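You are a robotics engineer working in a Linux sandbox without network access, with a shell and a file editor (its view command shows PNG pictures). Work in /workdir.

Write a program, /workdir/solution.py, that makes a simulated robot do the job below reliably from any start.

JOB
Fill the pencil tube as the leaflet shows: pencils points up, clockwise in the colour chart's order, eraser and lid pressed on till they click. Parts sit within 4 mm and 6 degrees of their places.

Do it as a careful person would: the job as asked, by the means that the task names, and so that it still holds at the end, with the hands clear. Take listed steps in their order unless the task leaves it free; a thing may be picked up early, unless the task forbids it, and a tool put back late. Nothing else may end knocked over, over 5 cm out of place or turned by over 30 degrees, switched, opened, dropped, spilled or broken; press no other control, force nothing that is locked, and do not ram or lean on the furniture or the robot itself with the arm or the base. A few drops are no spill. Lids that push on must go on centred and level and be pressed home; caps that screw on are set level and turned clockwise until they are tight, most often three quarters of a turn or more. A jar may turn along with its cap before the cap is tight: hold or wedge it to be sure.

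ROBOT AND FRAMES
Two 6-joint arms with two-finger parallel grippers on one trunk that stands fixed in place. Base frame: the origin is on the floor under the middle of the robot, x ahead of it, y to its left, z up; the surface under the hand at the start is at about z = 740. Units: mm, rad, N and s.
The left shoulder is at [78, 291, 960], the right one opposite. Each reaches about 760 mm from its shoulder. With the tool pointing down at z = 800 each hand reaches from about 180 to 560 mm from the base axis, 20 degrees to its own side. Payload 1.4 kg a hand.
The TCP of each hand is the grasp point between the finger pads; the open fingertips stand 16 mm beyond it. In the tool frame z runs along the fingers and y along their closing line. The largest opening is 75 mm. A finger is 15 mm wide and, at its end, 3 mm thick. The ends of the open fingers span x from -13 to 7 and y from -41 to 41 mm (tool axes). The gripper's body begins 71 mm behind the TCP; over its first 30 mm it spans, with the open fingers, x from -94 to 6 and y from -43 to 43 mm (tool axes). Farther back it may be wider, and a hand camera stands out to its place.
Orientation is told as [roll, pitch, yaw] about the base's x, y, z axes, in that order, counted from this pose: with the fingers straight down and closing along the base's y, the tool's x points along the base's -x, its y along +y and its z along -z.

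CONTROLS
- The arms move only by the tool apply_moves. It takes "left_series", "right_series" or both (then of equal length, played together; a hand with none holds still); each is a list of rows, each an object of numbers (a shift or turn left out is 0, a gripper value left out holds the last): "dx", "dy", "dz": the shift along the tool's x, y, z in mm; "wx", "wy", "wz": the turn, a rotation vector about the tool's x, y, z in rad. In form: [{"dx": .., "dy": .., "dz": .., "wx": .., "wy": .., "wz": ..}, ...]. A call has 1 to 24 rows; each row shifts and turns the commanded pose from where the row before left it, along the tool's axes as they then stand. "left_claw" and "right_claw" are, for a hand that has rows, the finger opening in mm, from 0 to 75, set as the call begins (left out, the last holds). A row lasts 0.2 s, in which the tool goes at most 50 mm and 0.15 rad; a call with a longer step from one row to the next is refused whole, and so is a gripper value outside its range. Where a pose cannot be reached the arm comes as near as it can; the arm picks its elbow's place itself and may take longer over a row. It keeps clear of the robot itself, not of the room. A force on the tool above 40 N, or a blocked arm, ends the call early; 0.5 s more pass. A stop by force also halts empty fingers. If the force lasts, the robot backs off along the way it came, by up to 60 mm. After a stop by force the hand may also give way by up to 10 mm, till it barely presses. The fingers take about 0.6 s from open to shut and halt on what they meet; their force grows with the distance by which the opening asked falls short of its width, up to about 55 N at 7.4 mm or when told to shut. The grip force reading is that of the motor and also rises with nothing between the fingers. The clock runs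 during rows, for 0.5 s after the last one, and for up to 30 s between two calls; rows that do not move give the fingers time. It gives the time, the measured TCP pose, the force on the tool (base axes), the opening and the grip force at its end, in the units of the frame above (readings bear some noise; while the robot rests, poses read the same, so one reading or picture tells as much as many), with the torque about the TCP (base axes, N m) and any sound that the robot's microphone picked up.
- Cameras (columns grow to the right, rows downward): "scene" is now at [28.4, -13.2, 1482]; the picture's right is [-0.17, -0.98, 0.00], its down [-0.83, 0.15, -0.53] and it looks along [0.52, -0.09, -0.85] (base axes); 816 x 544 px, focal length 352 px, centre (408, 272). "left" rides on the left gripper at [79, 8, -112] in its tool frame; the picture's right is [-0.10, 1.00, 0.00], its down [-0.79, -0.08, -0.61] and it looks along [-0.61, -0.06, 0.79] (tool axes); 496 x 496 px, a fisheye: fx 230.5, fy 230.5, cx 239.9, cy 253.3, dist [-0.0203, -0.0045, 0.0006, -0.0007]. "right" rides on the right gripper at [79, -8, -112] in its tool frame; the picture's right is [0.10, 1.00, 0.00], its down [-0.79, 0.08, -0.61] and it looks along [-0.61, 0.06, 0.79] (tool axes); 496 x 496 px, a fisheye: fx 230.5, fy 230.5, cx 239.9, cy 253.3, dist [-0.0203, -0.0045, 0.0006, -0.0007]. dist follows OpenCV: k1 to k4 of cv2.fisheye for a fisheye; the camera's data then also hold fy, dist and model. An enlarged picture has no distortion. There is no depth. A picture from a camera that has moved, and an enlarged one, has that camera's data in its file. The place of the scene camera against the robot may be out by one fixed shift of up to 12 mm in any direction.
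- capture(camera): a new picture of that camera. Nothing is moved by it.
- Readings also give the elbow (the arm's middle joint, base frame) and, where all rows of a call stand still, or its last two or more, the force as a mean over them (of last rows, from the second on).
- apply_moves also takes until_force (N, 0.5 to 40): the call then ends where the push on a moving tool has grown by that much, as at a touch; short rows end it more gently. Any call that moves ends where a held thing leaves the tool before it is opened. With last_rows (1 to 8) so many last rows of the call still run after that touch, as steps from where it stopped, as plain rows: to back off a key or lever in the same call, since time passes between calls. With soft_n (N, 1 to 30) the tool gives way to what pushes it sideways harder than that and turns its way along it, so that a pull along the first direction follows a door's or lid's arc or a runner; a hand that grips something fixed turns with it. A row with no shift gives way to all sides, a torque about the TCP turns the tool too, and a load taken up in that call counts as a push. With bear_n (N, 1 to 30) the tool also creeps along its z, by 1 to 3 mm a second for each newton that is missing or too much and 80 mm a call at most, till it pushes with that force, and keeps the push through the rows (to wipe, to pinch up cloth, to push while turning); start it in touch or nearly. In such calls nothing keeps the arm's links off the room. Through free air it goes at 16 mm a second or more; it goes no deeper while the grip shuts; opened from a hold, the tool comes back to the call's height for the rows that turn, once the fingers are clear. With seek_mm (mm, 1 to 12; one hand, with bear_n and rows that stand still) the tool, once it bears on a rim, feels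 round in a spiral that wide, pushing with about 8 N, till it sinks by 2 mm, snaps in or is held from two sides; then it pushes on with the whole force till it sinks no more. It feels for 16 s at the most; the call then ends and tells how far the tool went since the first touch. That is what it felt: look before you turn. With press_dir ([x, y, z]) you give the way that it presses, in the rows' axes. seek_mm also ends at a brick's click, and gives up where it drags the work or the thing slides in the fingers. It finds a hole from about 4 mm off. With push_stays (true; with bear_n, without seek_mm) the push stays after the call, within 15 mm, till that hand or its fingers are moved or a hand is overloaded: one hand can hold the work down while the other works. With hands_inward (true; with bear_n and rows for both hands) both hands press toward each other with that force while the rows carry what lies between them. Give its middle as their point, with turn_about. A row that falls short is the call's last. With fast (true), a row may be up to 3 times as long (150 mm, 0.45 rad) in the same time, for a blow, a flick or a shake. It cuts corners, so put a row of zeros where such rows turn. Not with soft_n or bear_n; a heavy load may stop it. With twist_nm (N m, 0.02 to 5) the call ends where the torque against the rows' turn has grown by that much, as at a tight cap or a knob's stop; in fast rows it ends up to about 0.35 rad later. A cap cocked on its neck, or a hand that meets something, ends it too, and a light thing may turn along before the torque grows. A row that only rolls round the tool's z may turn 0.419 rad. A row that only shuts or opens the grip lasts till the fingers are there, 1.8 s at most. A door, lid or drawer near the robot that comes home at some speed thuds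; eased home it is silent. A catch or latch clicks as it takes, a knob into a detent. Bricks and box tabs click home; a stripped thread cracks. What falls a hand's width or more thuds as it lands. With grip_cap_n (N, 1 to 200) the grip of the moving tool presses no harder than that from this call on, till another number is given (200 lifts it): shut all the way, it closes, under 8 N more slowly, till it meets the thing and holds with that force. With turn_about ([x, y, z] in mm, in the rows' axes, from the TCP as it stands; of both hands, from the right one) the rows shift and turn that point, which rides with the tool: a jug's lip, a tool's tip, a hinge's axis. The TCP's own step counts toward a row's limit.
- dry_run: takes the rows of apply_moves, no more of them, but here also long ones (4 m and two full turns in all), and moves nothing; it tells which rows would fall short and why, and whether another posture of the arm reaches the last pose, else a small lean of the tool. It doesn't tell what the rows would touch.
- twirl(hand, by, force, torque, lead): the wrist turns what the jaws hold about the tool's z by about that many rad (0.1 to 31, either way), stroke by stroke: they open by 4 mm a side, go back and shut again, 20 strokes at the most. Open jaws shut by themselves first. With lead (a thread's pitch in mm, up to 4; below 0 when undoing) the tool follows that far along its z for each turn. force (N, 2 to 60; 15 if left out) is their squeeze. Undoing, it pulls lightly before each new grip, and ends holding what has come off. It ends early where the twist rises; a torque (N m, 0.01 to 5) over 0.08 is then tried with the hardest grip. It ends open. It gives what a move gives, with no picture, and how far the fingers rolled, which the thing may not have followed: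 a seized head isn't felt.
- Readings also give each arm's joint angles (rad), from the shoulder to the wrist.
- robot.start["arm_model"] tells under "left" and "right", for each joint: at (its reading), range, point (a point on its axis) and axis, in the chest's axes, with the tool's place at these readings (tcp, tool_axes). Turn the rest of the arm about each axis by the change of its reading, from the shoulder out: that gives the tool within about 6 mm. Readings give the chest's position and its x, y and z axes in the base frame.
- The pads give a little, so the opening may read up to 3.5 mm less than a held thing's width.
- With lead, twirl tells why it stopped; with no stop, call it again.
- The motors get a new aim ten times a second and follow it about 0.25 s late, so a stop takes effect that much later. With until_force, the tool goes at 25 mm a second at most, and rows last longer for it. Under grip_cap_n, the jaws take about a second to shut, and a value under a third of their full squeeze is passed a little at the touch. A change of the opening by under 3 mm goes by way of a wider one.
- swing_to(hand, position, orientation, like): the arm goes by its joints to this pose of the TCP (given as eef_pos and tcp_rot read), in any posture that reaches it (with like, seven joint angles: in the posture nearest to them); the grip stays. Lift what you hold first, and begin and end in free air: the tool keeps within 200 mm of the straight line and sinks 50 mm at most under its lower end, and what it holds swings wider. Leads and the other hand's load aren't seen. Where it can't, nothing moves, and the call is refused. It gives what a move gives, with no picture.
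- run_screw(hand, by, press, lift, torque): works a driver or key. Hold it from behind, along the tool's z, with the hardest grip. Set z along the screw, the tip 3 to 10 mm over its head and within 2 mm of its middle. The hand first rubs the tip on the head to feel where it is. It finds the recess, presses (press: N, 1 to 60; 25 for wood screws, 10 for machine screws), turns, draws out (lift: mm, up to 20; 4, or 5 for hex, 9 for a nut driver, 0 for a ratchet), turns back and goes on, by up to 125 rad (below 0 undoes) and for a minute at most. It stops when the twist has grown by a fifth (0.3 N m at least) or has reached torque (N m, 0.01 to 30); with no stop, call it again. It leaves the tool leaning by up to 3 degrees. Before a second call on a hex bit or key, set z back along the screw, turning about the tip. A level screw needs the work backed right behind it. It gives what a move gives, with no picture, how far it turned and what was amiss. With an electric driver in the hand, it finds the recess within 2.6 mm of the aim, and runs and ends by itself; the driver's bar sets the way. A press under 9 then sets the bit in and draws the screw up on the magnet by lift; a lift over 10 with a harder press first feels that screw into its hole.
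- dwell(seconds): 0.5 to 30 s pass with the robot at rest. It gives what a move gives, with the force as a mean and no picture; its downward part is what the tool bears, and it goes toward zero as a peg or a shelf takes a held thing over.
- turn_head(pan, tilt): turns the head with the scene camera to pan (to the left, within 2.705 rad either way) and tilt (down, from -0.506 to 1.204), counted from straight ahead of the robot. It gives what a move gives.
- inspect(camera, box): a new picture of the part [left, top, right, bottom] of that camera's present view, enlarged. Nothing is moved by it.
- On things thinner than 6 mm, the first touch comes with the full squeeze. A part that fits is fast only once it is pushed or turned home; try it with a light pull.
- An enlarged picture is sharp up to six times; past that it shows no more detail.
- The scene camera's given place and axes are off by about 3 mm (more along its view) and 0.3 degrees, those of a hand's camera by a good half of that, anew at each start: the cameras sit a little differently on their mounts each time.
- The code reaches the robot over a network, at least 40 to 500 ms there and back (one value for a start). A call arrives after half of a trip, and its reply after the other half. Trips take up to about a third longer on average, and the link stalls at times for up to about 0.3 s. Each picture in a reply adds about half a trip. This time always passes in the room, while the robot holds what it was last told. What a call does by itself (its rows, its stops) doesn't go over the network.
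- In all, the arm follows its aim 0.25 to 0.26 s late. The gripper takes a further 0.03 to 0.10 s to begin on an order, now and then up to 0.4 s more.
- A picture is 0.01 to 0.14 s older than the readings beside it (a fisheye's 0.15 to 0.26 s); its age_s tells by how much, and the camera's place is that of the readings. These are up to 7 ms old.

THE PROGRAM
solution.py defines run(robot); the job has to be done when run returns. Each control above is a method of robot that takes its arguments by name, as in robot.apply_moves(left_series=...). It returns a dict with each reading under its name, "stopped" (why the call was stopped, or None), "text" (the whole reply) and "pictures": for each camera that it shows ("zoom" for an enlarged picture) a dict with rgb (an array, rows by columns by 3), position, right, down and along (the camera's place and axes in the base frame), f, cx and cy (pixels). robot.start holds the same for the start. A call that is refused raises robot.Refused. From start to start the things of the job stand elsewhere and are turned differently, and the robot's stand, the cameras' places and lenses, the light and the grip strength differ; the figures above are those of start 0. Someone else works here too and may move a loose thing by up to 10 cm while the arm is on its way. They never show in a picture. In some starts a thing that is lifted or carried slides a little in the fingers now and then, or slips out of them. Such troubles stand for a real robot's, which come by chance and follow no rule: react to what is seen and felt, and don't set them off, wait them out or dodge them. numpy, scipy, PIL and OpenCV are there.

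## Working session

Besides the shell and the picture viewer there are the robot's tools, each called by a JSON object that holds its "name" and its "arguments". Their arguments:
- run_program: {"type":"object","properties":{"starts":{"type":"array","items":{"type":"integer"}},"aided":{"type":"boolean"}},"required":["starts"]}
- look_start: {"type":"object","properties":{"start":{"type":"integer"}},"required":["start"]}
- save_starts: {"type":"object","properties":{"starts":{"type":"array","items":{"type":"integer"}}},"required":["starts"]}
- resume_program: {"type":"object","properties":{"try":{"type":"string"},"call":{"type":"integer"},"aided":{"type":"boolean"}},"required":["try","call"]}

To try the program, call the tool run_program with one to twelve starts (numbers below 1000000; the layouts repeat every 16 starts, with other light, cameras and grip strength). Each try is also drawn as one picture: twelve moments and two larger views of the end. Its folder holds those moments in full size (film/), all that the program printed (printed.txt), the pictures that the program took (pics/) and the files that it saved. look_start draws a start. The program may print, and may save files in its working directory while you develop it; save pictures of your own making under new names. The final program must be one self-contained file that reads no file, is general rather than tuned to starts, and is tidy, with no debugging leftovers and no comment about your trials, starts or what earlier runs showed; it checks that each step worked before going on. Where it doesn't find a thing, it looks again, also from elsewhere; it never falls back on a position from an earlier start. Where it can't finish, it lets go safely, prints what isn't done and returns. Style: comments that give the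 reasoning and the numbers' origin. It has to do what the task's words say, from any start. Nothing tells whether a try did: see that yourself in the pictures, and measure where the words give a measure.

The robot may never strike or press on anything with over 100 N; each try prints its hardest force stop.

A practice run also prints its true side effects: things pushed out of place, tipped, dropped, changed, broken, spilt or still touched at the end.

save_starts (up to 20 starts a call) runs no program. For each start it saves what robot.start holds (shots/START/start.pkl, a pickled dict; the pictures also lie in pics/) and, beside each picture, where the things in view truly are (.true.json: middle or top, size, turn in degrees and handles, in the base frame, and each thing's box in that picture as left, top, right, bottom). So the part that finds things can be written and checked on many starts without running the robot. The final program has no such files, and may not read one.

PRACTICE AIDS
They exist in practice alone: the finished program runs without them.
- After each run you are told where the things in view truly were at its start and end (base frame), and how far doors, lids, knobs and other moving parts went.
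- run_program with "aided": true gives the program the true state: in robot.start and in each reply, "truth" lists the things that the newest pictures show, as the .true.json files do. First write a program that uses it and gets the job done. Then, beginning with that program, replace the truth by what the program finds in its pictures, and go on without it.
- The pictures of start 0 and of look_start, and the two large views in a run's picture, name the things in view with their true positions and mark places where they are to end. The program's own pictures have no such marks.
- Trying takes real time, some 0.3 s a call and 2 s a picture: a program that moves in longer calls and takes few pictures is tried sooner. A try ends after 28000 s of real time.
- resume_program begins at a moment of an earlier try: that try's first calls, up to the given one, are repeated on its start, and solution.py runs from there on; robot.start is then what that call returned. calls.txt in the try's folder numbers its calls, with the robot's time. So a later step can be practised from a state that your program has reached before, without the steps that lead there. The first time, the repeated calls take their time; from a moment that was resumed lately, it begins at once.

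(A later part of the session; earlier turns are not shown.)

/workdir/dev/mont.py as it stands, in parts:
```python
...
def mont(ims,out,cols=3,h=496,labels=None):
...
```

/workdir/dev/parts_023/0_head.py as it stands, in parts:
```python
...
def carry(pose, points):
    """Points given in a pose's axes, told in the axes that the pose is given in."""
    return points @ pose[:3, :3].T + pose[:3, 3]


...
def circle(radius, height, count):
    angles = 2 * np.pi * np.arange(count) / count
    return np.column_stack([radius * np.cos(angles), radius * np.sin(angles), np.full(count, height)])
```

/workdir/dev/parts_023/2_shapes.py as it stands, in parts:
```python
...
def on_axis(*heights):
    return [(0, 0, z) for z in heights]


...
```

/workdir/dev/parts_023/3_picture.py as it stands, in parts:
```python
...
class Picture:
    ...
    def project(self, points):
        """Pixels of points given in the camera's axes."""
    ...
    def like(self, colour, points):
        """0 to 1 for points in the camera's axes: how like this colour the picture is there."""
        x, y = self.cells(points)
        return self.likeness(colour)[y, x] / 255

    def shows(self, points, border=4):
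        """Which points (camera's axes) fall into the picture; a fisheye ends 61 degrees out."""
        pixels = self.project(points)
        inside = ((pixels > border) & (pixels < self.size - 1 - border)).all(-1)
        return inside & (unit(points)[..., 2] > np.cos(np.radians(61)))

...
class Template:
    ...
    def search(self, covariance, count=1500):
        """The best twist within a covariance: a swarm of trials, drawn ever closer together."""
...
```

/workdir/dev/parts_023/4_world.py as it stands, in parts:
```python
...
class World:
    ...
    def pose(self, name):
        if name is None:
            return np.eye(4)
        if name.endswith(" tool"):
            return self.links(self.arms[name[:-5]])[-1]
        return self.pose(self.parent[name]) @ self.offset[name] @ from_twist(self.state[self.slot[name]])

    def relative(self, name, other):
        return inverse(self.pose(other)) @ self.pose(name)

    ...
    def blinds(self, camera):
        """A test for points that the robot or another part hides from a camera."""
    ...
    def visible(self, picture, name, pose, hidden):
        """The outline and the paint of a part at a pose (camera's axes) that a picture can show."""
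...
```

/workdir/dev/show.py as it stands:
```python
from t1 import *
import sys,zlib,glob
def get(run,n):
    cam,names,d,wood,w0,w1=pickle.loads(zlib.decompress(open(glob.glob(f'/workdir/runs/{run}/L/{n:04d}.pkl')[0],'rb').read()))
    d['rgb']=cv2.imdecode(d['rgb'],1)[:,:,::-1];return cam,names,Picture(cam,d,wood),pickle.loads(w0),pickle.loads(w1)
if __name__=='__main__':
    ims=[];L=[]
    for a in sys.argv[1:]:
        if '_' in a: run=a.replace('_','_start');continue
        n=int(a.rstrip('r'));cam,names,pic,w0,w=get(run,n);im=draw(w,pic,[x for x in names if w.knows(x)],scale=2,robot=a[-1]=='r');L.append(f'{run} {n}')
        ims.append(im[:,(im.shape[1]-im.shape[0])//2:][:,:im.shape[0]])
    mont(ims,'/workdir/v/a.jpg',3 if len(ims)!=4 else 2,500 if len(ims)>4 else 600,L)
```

View /workdir/v/a.jpg

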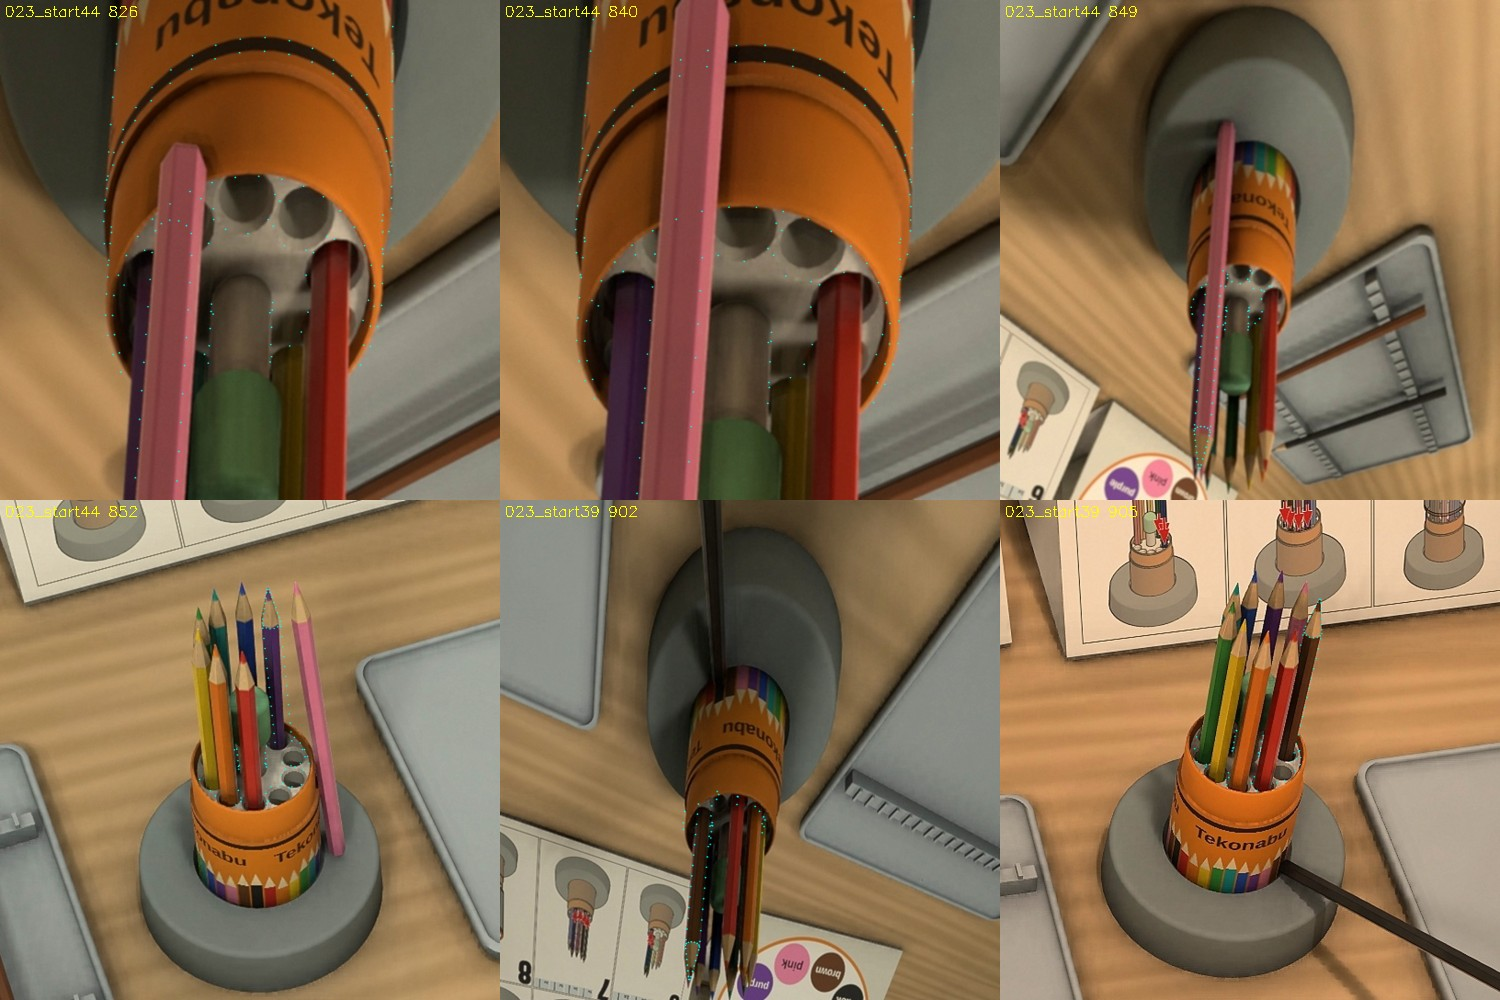

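```bash
cd /workdir/dev; python show.py 023_44 805 813 817 023_39 $(awk '$1>=855 && $1<=888 && /LOOK right/ {print $1}' ../runs/023_start39/log.txt | tail -3); awk '$1>=860 && $1<=876' ../runs/023_start39/log.txt | cut -c1-165;  grep -h "LOOK scene.* holder" ../runs/023_start44/log.txt ../runs/023_start39/log.txt | cut -c1-150 | head
```

```text
860  sl 8.0 -14.3 17.2 10.5 > -1.5 3.2 -9.8 r 16 21 1 
861  sl 8.0 -7.9 10.2 0.4 > -0.0 1.1 -4.2 r 3 11 -13 
862  sl 8.0 -8.0 11.3 -3.8 > -0.2 0.4 0.8 r -0 -4 -4 
863 TRAVEL left t=1510.9 to [ 244.6  532.4 1048. ] room 0.74 w30.0 
864 == approach 0.3714766021699184
865 TRAVEL right t=1516.6 to [ 540.4 -263.7 1110.7] room 0.50 w5.9 
866 LOOK right f270 black:q0.93/54 d14.2 | [ -0.2   1.7 202.7] lean [-50  57] sd [2.5 2.6 2. ] T[-6 -1  0]
867 LOOK scene f2079 black:q0.56/34 d7.5 insert:q0.73/35 d0.1 tube:q0.83/111 d0.1 | [ -7.7   2.2 202.2] lean [-17  15] sd [1.8 0.9 1.6] T[-9  4  0]
868  sr 1.5 -9.6 -6.1 -10.3 > -0.4 -1.2 -1.0 r -0 2 21 
869  sr 2.5 -0.1 -0.1 -19.8 > 0.5 0.3 1.8 r 0 -3 23 
870  sr 2.5 0.0 0.0 -19.4 > -0.2 -1.0 1.0 r -2 -3 22 
871  sr 2.5 -0.0 -0.3 -19.1 > -0.5 -0.0 -1.0 r 2 -1 19 
872  sr 2.5 -0.3 -0.4 -19.6 > -0.6 -0.7 0.5 r 3 1 15 
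873  sr 2.5 -0.9 -1.1 -19.0 > 0.7 -0.5 2.7 r 6 -4 11 
874  sr 2.5 0.7 -0.5 2.7 > -0.5 -0.9 1.9 r 6 0 10 
875 LOOK right f970 black:q0.65/22 d0.8 insert:q0.45/27 d5.2 tube:q0.87/72 d5.8 | [-9.6 12.4 92.1] lean [1 0] sd [0.7 0.9 1.2] T[-8 -5 -1]
876  sr 1.5 0.7 -5.6 -5.3 > -0.6 -0.8 -0.7 r 7 -1 45 
876 == insert 0.3714766021699184
52 LOOK scene f1998 tube:q0.95/23 d0.8 holder:q0.76/92 d0.2 | [ 0.8  0.2 36.7] lean [ 3 12] sd [0.2 0.2 0.3] T[ 5  3 -2]
80 LOOK scene f1998 tube:q0.83/138 d0.4 holder:q0.83/97 d0.2 | [-0.2  0.3 10.5] lean [-4  0] sd [0.3 0.4 0.4] T[ 6  3 -1]
101 LOOK scene f2005 insert:q0.83/113 d0.7 tube:q0.94/102 d0.1 holder:q0.79/88 d0.1 | [ 0.4 -0.4 94.8] lean [-2  9] sd [0.3 0.3 0.5] T[ 6  3 -2]
115 LOOK scene f1998 insert:q0.77/113 d0.4 tube:q0.95/99 d0.1 holder:q0.78/92 d0.1 | [-0.3  0.7 90.9] lean [ 6 -5] sd [0.3 0.3 0.4] T[ 6  3 -1]
1001 LOOK scene f1998 lid:q0.96/46 d0.7 tube:q0.94/110 d0.1 holder:q0.72/52 d0.2 | [ -7.4   1.7 201.6] lean [  9 -16] sd [0.9 1.3 1.2] T[ 8  3 -3]
1013 LOOK scene f1998 lid:q0.83/46 d2.1 tube:q0.85/94 d0.3 holder:q0.78/90 d0.2 | [ 0.3 -2.4 93.9] lean [-6 -6] sd [0.3 0.3 0.4] T[ 8  3 -1]
1027 LOOK scene f2005 lid:q0.81/46 d0.8 tube:q0.92/83 d0.2 holder:q0.78/89 d0.1 | [-1.7  1.1 94.5] lean [ 0 -7] sd [0.3 0.4 0.5] T[ 8  2 -2]
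51 LOOK scene f2079 tube:q0.96/29 d1.2 holder:q0.80/92 d0.4 | [ 0.2 -1.4 35.8] lean [ 5 -6] sd [0.2 0.2 0.3] T[-1 -1 -1]
71 LOOK scene f2079 tube:q0.91/137 d0.3 holder:q0.84/93 d0.1 | [-0.  -0.5 10.5] lean [-5 -3] sd [0.3 0.4 0.3] T[ 0 -2 -1]
92 LOOK scene f2079 insert:q0.71/97 d1.2 tube:q0.95/100 d0.1 holder:q0.78/84 d0.1 | [-2.1 -0.1 95.5] lean [0 5] sd [0.3 0.4 0.3] T[ 0 -1 -1]
```

View /workdir/v/a.jpg

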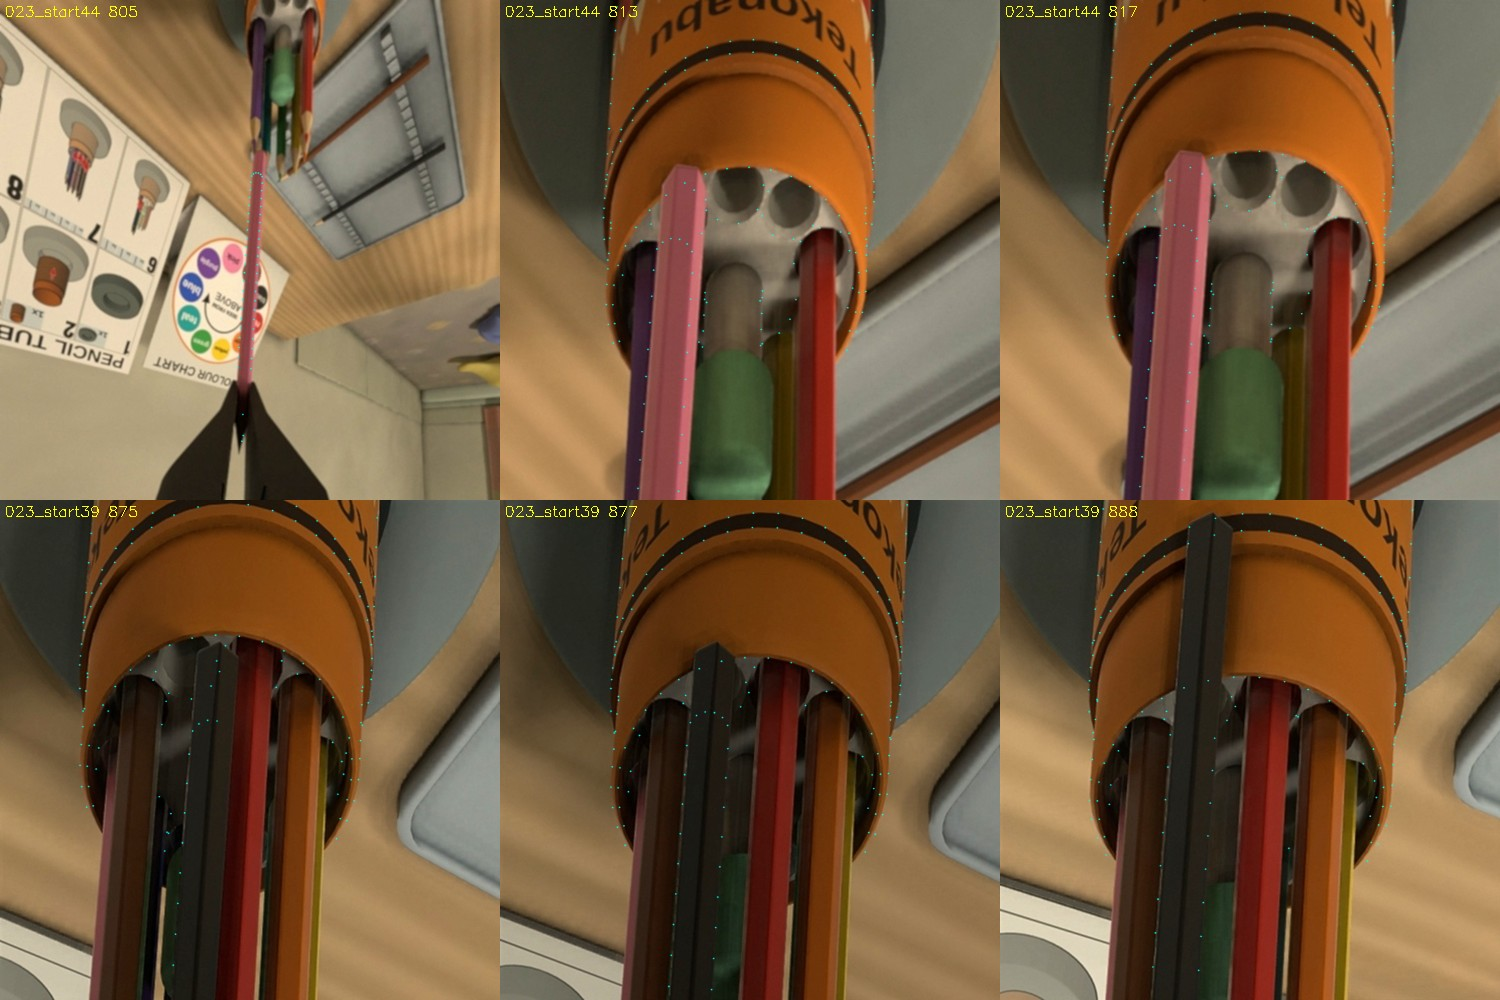

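```bash
cd /workdir/runs; seg(){ awk -v a=$2 -v b=$3 '$1+0>=a && $1+0<=b' $1/log.txt | cut -c1-175; }; cat > /workdir/dev/terr.py <<'EOF'
"""per pencil: truth-estimate of the middle, less the holder's, at each look while over the tube"""
import sys,re,numpy as np
for run in sys.argv[1:]:
    H=np.zeros(3);cur=None;out=[]
    for l in open(f'/workdir/runs/{run.replace("_","_start")}/log.txt'):
        m=re.search(r'T\[(.*)\]',l);w=l.split()
        if len(w)>3 and w[1]=='==' and w[2]=='fit': cur=w[3];out.append([cur,w[0]]);ph=''
        if len(w)>2 and w[1]=='==': ph=w[2]
        if m and w[1]=='LOOK':
            T=np.array(m[1].split(),float);n=w[4].split(':')[0]
            if n in('tube','insert') and ph=='release': H=T
            elif cur and ph in('approach','insert','sink','release') and n not in('tube','insert','eraser','holder','lid'): out[-1].append((ph[0],round(np.hypot(*(T-H)[:2]))))
    print(run,'; '.join(f"{o[0]}@{o[1]} "+''.join(f'{p}{e}' for p,e in o[2:]) for o in out if len(o)>2 and max(e for p,e in o[2:])>=5))
EOF
python ../dev/terr.py 023_{35,37,38,39,41,42,44,46,47,48,49,52}
```

```text
023_35 black@819 a5a5a4i4i3s1r2r3
023_37 yellow@295 a2a2a0i1i1s1s1s4r12r11; green@362 a6a5a4i5i1; black@783 a2a2a51a51; black@840 a50a50a40a40a41; black@852 a43a43a48a45a57; black@873 a61a61a62a60a60; black@893 a59a59a59; black@903 a56a56a56; black@914 a56a56a57a56a56; black@935 a59a59a60a57a57
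023_38 
023_39 orange@220 a3a2a6i7i2s1s1s1s0r1r1; black@832 a5a9a8i8i10s9s9s10s11r89r91
023_41 
023_42 red@171 a4a4a4i6i4s5s9s9; red@250 a6a2a4i5i1s1r1r2
023_44 pink@766 a8a8a6i8i8s8s9s10s10r11r17
023_46 
023_47 
023_48 brown@709 a6a2a3i2i0s2s1s1s1r1r1
023_49 brown@767 a6a7a6i7i8s7s8s9s6s8s14r21r22
023_52 orange@220 a7a6a5i7i6; orange@283 a9a3a4i5i1r0r1; black@862 a6a6a5i5i9s9r9r9
```

```bash
cd /workdir/runs; lk(){ awk -v a=$2 -v b=$3 '$1+0>=a && $1+0<=b && /LOOK|CLAW/' $1/log.txt | sed 's/ tube:q[^|]*|/ |/; s/ insert:q[^|]*|/ |/; s/ sd \[[^]]*\]//' | cut -c1-120; echo; }; lk 023_start44 785 806; lk 023_start49 785 812; lk 023_start52 240 262; lk 023_start37 322 362 | tail -14
```

```text
786 LOOK right f452 pink:q0.92/57 d2.1 | [ 15.  144.7 239.9] lean [-131 -775] T[ 7  2 -2]
788 LOOK right f445 pink:q0.92/57 d0.9 | [ 15.1 144.3 240.2] lean [-131 -774] T[ 7  3 -2]
795 LOOK right f391 pink:q0.91/57 d1.2 | [ 15.4 143.6 241.1] lean [-133 -771] T[ 5  2 -1]
797 CLAW right (0, 20) w6.6 grip 44.6 F[-2.5  0.   0.3] 
798 CLAW left (30,) w29.8 grip 0.0 F[ 0.1 -0.7 -2.8] 
805 LOOK right f266 pink:q0.72/52 d12.4 | [  3.8 -13.9 199.8] lean [-47 -36] T[ 0 -2  0]
806 LOOK scene f1998 pink:q0.38/32 d10.5 | [  3.8 -13.8 199.7] lean [-47 -36] T[ 0 -2  0]

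786 LOOK right f436 brown:q0.98/59 d1.1 | [ 25.4 138.5 241.2] lean [-429 -635] T[-2 -6  0]
788 LOOK right f403 brown:q0.95/57 d0.4 | [ 25.4 138.8 241.1] lean [-429 -635] T[-2 -6 -1]
789 CLAW right (0, 20) w6.3 grip 23.5 F[-1.2 -1.5  0.7] 
790 CLAW left (30,) w30.0 grip 0.1 F[-0.3 -1.2  2.2] 
796 LOOK right f264 brown:q0.93/52 d13.9 | [ -4.4  -9.9 198.1] lean [-62 -13] T[ -7 -10  -1]
797 LOOK scene f2420 brown:q0.79/27 d10.6 | [-13.2 -15.7 197.6] lean [  2 -11] T[-8 -3  0]
807 LOOK right f865 brown:q0.78/23 d0.2 | [-13.8  -4.3  94.3] lean [ -8 -10] T[ -7 -11  -2]
809 LOOK right f906 brown:q0.80/23 d0.2 | [-14.2  -9.3  84.8] lean [-10  -4] T[ -8 -11  -1]
810 LOOK scene f2420 brown:q0.71/47 d1.3 | [-15.2  -9.2  85.6] lean [ 9 -4] T[ -8 -12  -2]

241 LOOK right f411 orange:q0.88/60 d2.6 | [ 28.7  49.8 241.1] lean [-734 -268] T[ 3 -1 -3]
243 LOOK right f372 orange:q0.77/59 d0.8 | [ 28.7  49.6 240.7] lean [-735 -267] T[ 3 -1 -3]
245 LOOK right f342 orange:q0.91/60 d0.4 | [ 28.7  49.6 240.5] lean [-736 -268] T[ 3 -1 -3]
247 CLAW right (0, 20) w6.4 grip 44.6 F[-2.1 -0.8 -0.1] 
248 CLAW left (30,) w29.5 grip 0.0 F[0.2 1.2 1.1] 
254 LOOK right f231 orange:q0.92/52 d14.0 | [ 19.5  13.9 202.8] lean [-77   5] T[-2 -8 -1]
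255 LOOK scene f1961 orange:q0.59/34 d13.0 | [  8.1  11.2 208.4] lean [  0 -17] T[-6 -2 -7]

327 LOOK right f263 yellow:q0.91/55 d1.3 | [ 16.9   2.4 203. ] lean [  2 -10] T[-6 -5  0]
328 LOOK scene f1902 yellow:q0.99/38 d1.5 | [ 15.4   2.8 203. ] lean [  9 -13] T[-6 -4  0]
336 LOOK right f493 yellow:hid | [18.6  1.4 93.3] lean [0 3] T[-4 -4  1]
338 LOOK right f508 yellow:hid | [20.1 -1.8 89.1] lean [2 0] T[-5 -5  2]
339 LOOK scene f1902 yellow:q0.91/35 d0.6 | [19.7 -1.5 89.4] lean [1 1] T[-5 -4  1]
345 LOOK right f497 yellow:hid | [20.2 -2.4 77.7] lean [-5 10] T[-5 -3  1]
348 LOOK right f477 yellow:hid | [20.8 -2.2 76.6] lean [0 6] T[-5 -4  1]
352 LOOK right f574 yellow:hid | [10.4 13.8 46.9] lean [ 19 -26] T[-2 -1  2]
355 CLAW right (19,) w18.6 grip 0.1 F[0.1 0.1 1.4] 
359 LOOK right f300 yellow:hid | [18.6 -0.   2.8] lean [0 0] T[-16  -5  -1]
362 LOOK scene f1909 yellow:q0.59/16 d10.6 | [17.8  0.4 -9.2] lean [-23  13] T[-15  -3  11]
```

```bash
cd /workdir/dev; cat > show2.py <<'EOF'
"""prior (yellow) and posterior (cyan) of the first name, cropped round the foot"""
from show import *
ims=[];L=[]
for a in sys.argv[1:]:
    if '_' in a: run=a.replace('_','_start');continue
    cam,names,pic,w0,w=get(run,int(a));n=names[0];k=3
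    im=cv2.resize(np.clip(pic.rgb*(170/pic.wood[0]),0,255).astype(np.uint8),None,fx=k,fy=k,interpolation=cv2.INTER_CUBIC)
    for W,c in((w0,(255,255,0)),(w,(0,255,255))):
        T=W.relative(n,cam);o,_=W.visible(pic,n,T,W.blinds(cam))
        for p in pic.project(carry(T,o.points)): cv2.circle(im,tuple(((p+.5)*k).astype(int)),2,c,-1)
    c=pic.project(carry(T,Z*25.));r=int(55*pic.focal/np.linalg.norm(T[:3,3])*k);c=(c*k).astype(int)
    im=cv2.copyMakeBorder(im,2000,2000,2000,2000,0)[c[1]-r+2000:c[1]+r+2000,c[0]-r+2000:c[0]+r+2000];ims.append(im);L.append(f'{run} {a}')
mont(ims,'/workdir/v/a.jpg',4,375,L)
EOF
python show2.py 023_44 805 806 023_49 796 797 023_52 254 255 023_39 866 867
```

```text
(no output)
```

View /workdir/v/a.jpg

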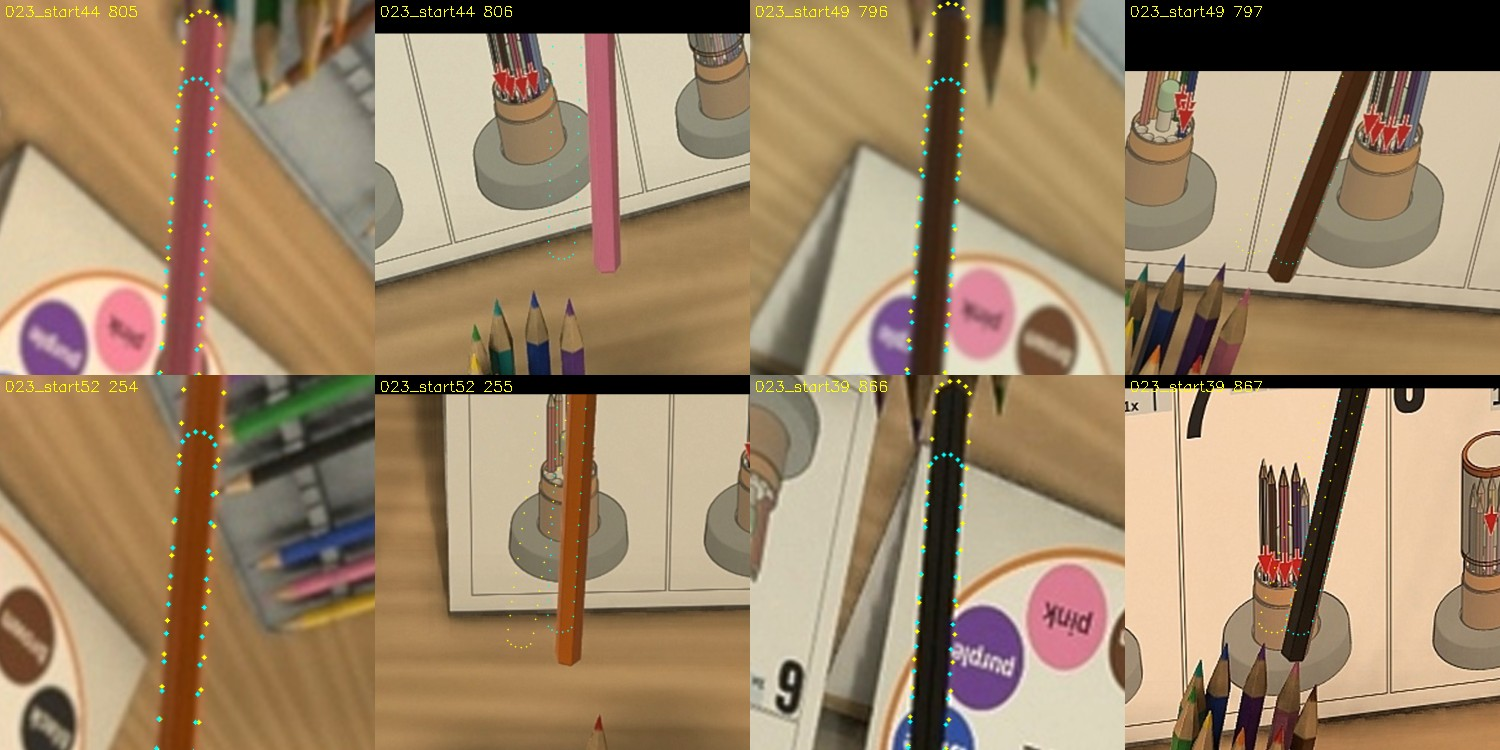

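```bash
cd /workdir/dev; cat > pl.py <<'EOF'
"""index of the pencil looks of run 023 with the truth of the middle"""
from show import *
import re
def index(runs):
    out=[]
    for run in runs:
        H=np.zeros(3);ph=''
        for l in open(f'/workdir/runs/{run}/log.txt'):
            m=re.search(r'T\[(.*)\]',l);w=l.split()
            if len(w)>2 and w[1]=='==':
                ph=w[2]
                if ph=='fit': k=int(w[0])
            if len(w)>4 and w[1]=='LOOK':
                T=np.array(m[1].split(),float) if m else None;n=w[4].split(':')[0]
                if n in('tube','insert') and ph=='release' and m: H=T
                if n in PENCILS and m: out.append(dict(run=run,n=int(w[0]),cam=w[2],f=float(w[3][1:]),name=n,ph=ph,E=T-H,k=k,hid='hid' in w[4],q=0 if 'hid' in w[4] else float(w[4].split('q')[-1].split('/')[0])))
    return out
RUNS=[f'023_start{s}' for s in(35,37,38,39,41,42,44,46,47,48,49,52)]
if __name__=='__main__':
    I=index(RUNS);bad={(i['run'],i['k']) for i in I if i['ph'] in('approach','insert','sink','release') and np.hypot(*i['E'][:2])>4.5};R={}
    for i in I:
        if (i['run'],i['k']) in bad or i['hid'] or i['ph'] not in('approach','insert','release'): continue
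        cam,names,pic,w0,w=get(i['run'],i['n']);T=w.relative(i['name'],cam);hid=w.blinds(cam);C=w.pose(i['name'])
        def lk(zs):
            p=np.array(on_axis(*zs),float);ok=pic.shows(carry(T,p))&~hid(carry(C,p),i['name'])
            return pic.like(i['name'],carry(T,p[ok])).mean() if ok.any() else np.nan
        R.setdefault((i['name'],i['ph']=='release',cam=='scene'),[]).append((lk(range(4,150,6)),lk(range(-14,-6,2))))
    for k in PENCILS:
        s=''
        for key in((k,False,False),(k,False,True),(k,True,False),(k,True,True)):
            a=np.array(R.get(key,[[np.nan]*2]));s+=f' | in {np.nanpercentile(a[:,0],[5,50]).round(2)}'+(f' out {np.nanpercentile(a[:,1],[50,95]).round(2)}' if not key[1] else '')
        print(k.ljust(7),s)
EOF
python pl.py 2>&1 | grep -v Warn
```

```text
red      | in [0.06 0.43] out [0.   0.16] | in [0.36 0.7 ] out [0. 0.] | in [0.2  0.39] | in [0.65 0.83]
orange   | in [0.02 0.37] out [0. 0.] | in [0.52 0.82] out [0. 0.] | in [0.05 0.22] | in [0.71 0.91]
yellow   | in [0.2  0.51] out [0. 0.] | in [0.47 0.73] out [0. 0.] | in [0.08 0.13] | in [0.62 0.85]
green    | in [0.07 0.42] out [0.   0.21] | in [0.38 0.79] out [0.  0.3] | in [0.01 0.08] | in [0.2  0.57]
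teal     | in [0.07 0.35] out [0.01 0.02] | in [0.55 0.83] out [0.   0.01] | in [0.01 0.08] | in [0.04 0.31]
blue     | in [0.11 0.3 ] out [0. 0.] | in [0.47 0.79] out [0. 0.] | in [0.13 0.22] | in [0.23 0.5 ]
purple   | in [0.32 0.49] out [0.   0.06] | in [0.6  0.79] out [0.01 0.02] | in [0.25 0.4 ] | in [0.35 0.49]
pink     | in [0.34 0.52] out [0.04 0.45] | in [0.55 0.82] out [0.2  0.27] | in [0.27 0.51] | in [0.44 0.65]
brown    | in [0.17 0.46] out [0.1  0.37] | in [0.27 0.65] out [0.06 0.28] | in [0.22 0.38] | in [0.29 0.77]
black    | in [0.13 0.38] out [0.58 0.83] | in [0.22 0.66] out [0.1  0.38] | in [0.14 0.37] | in [0.12 0.69]
```

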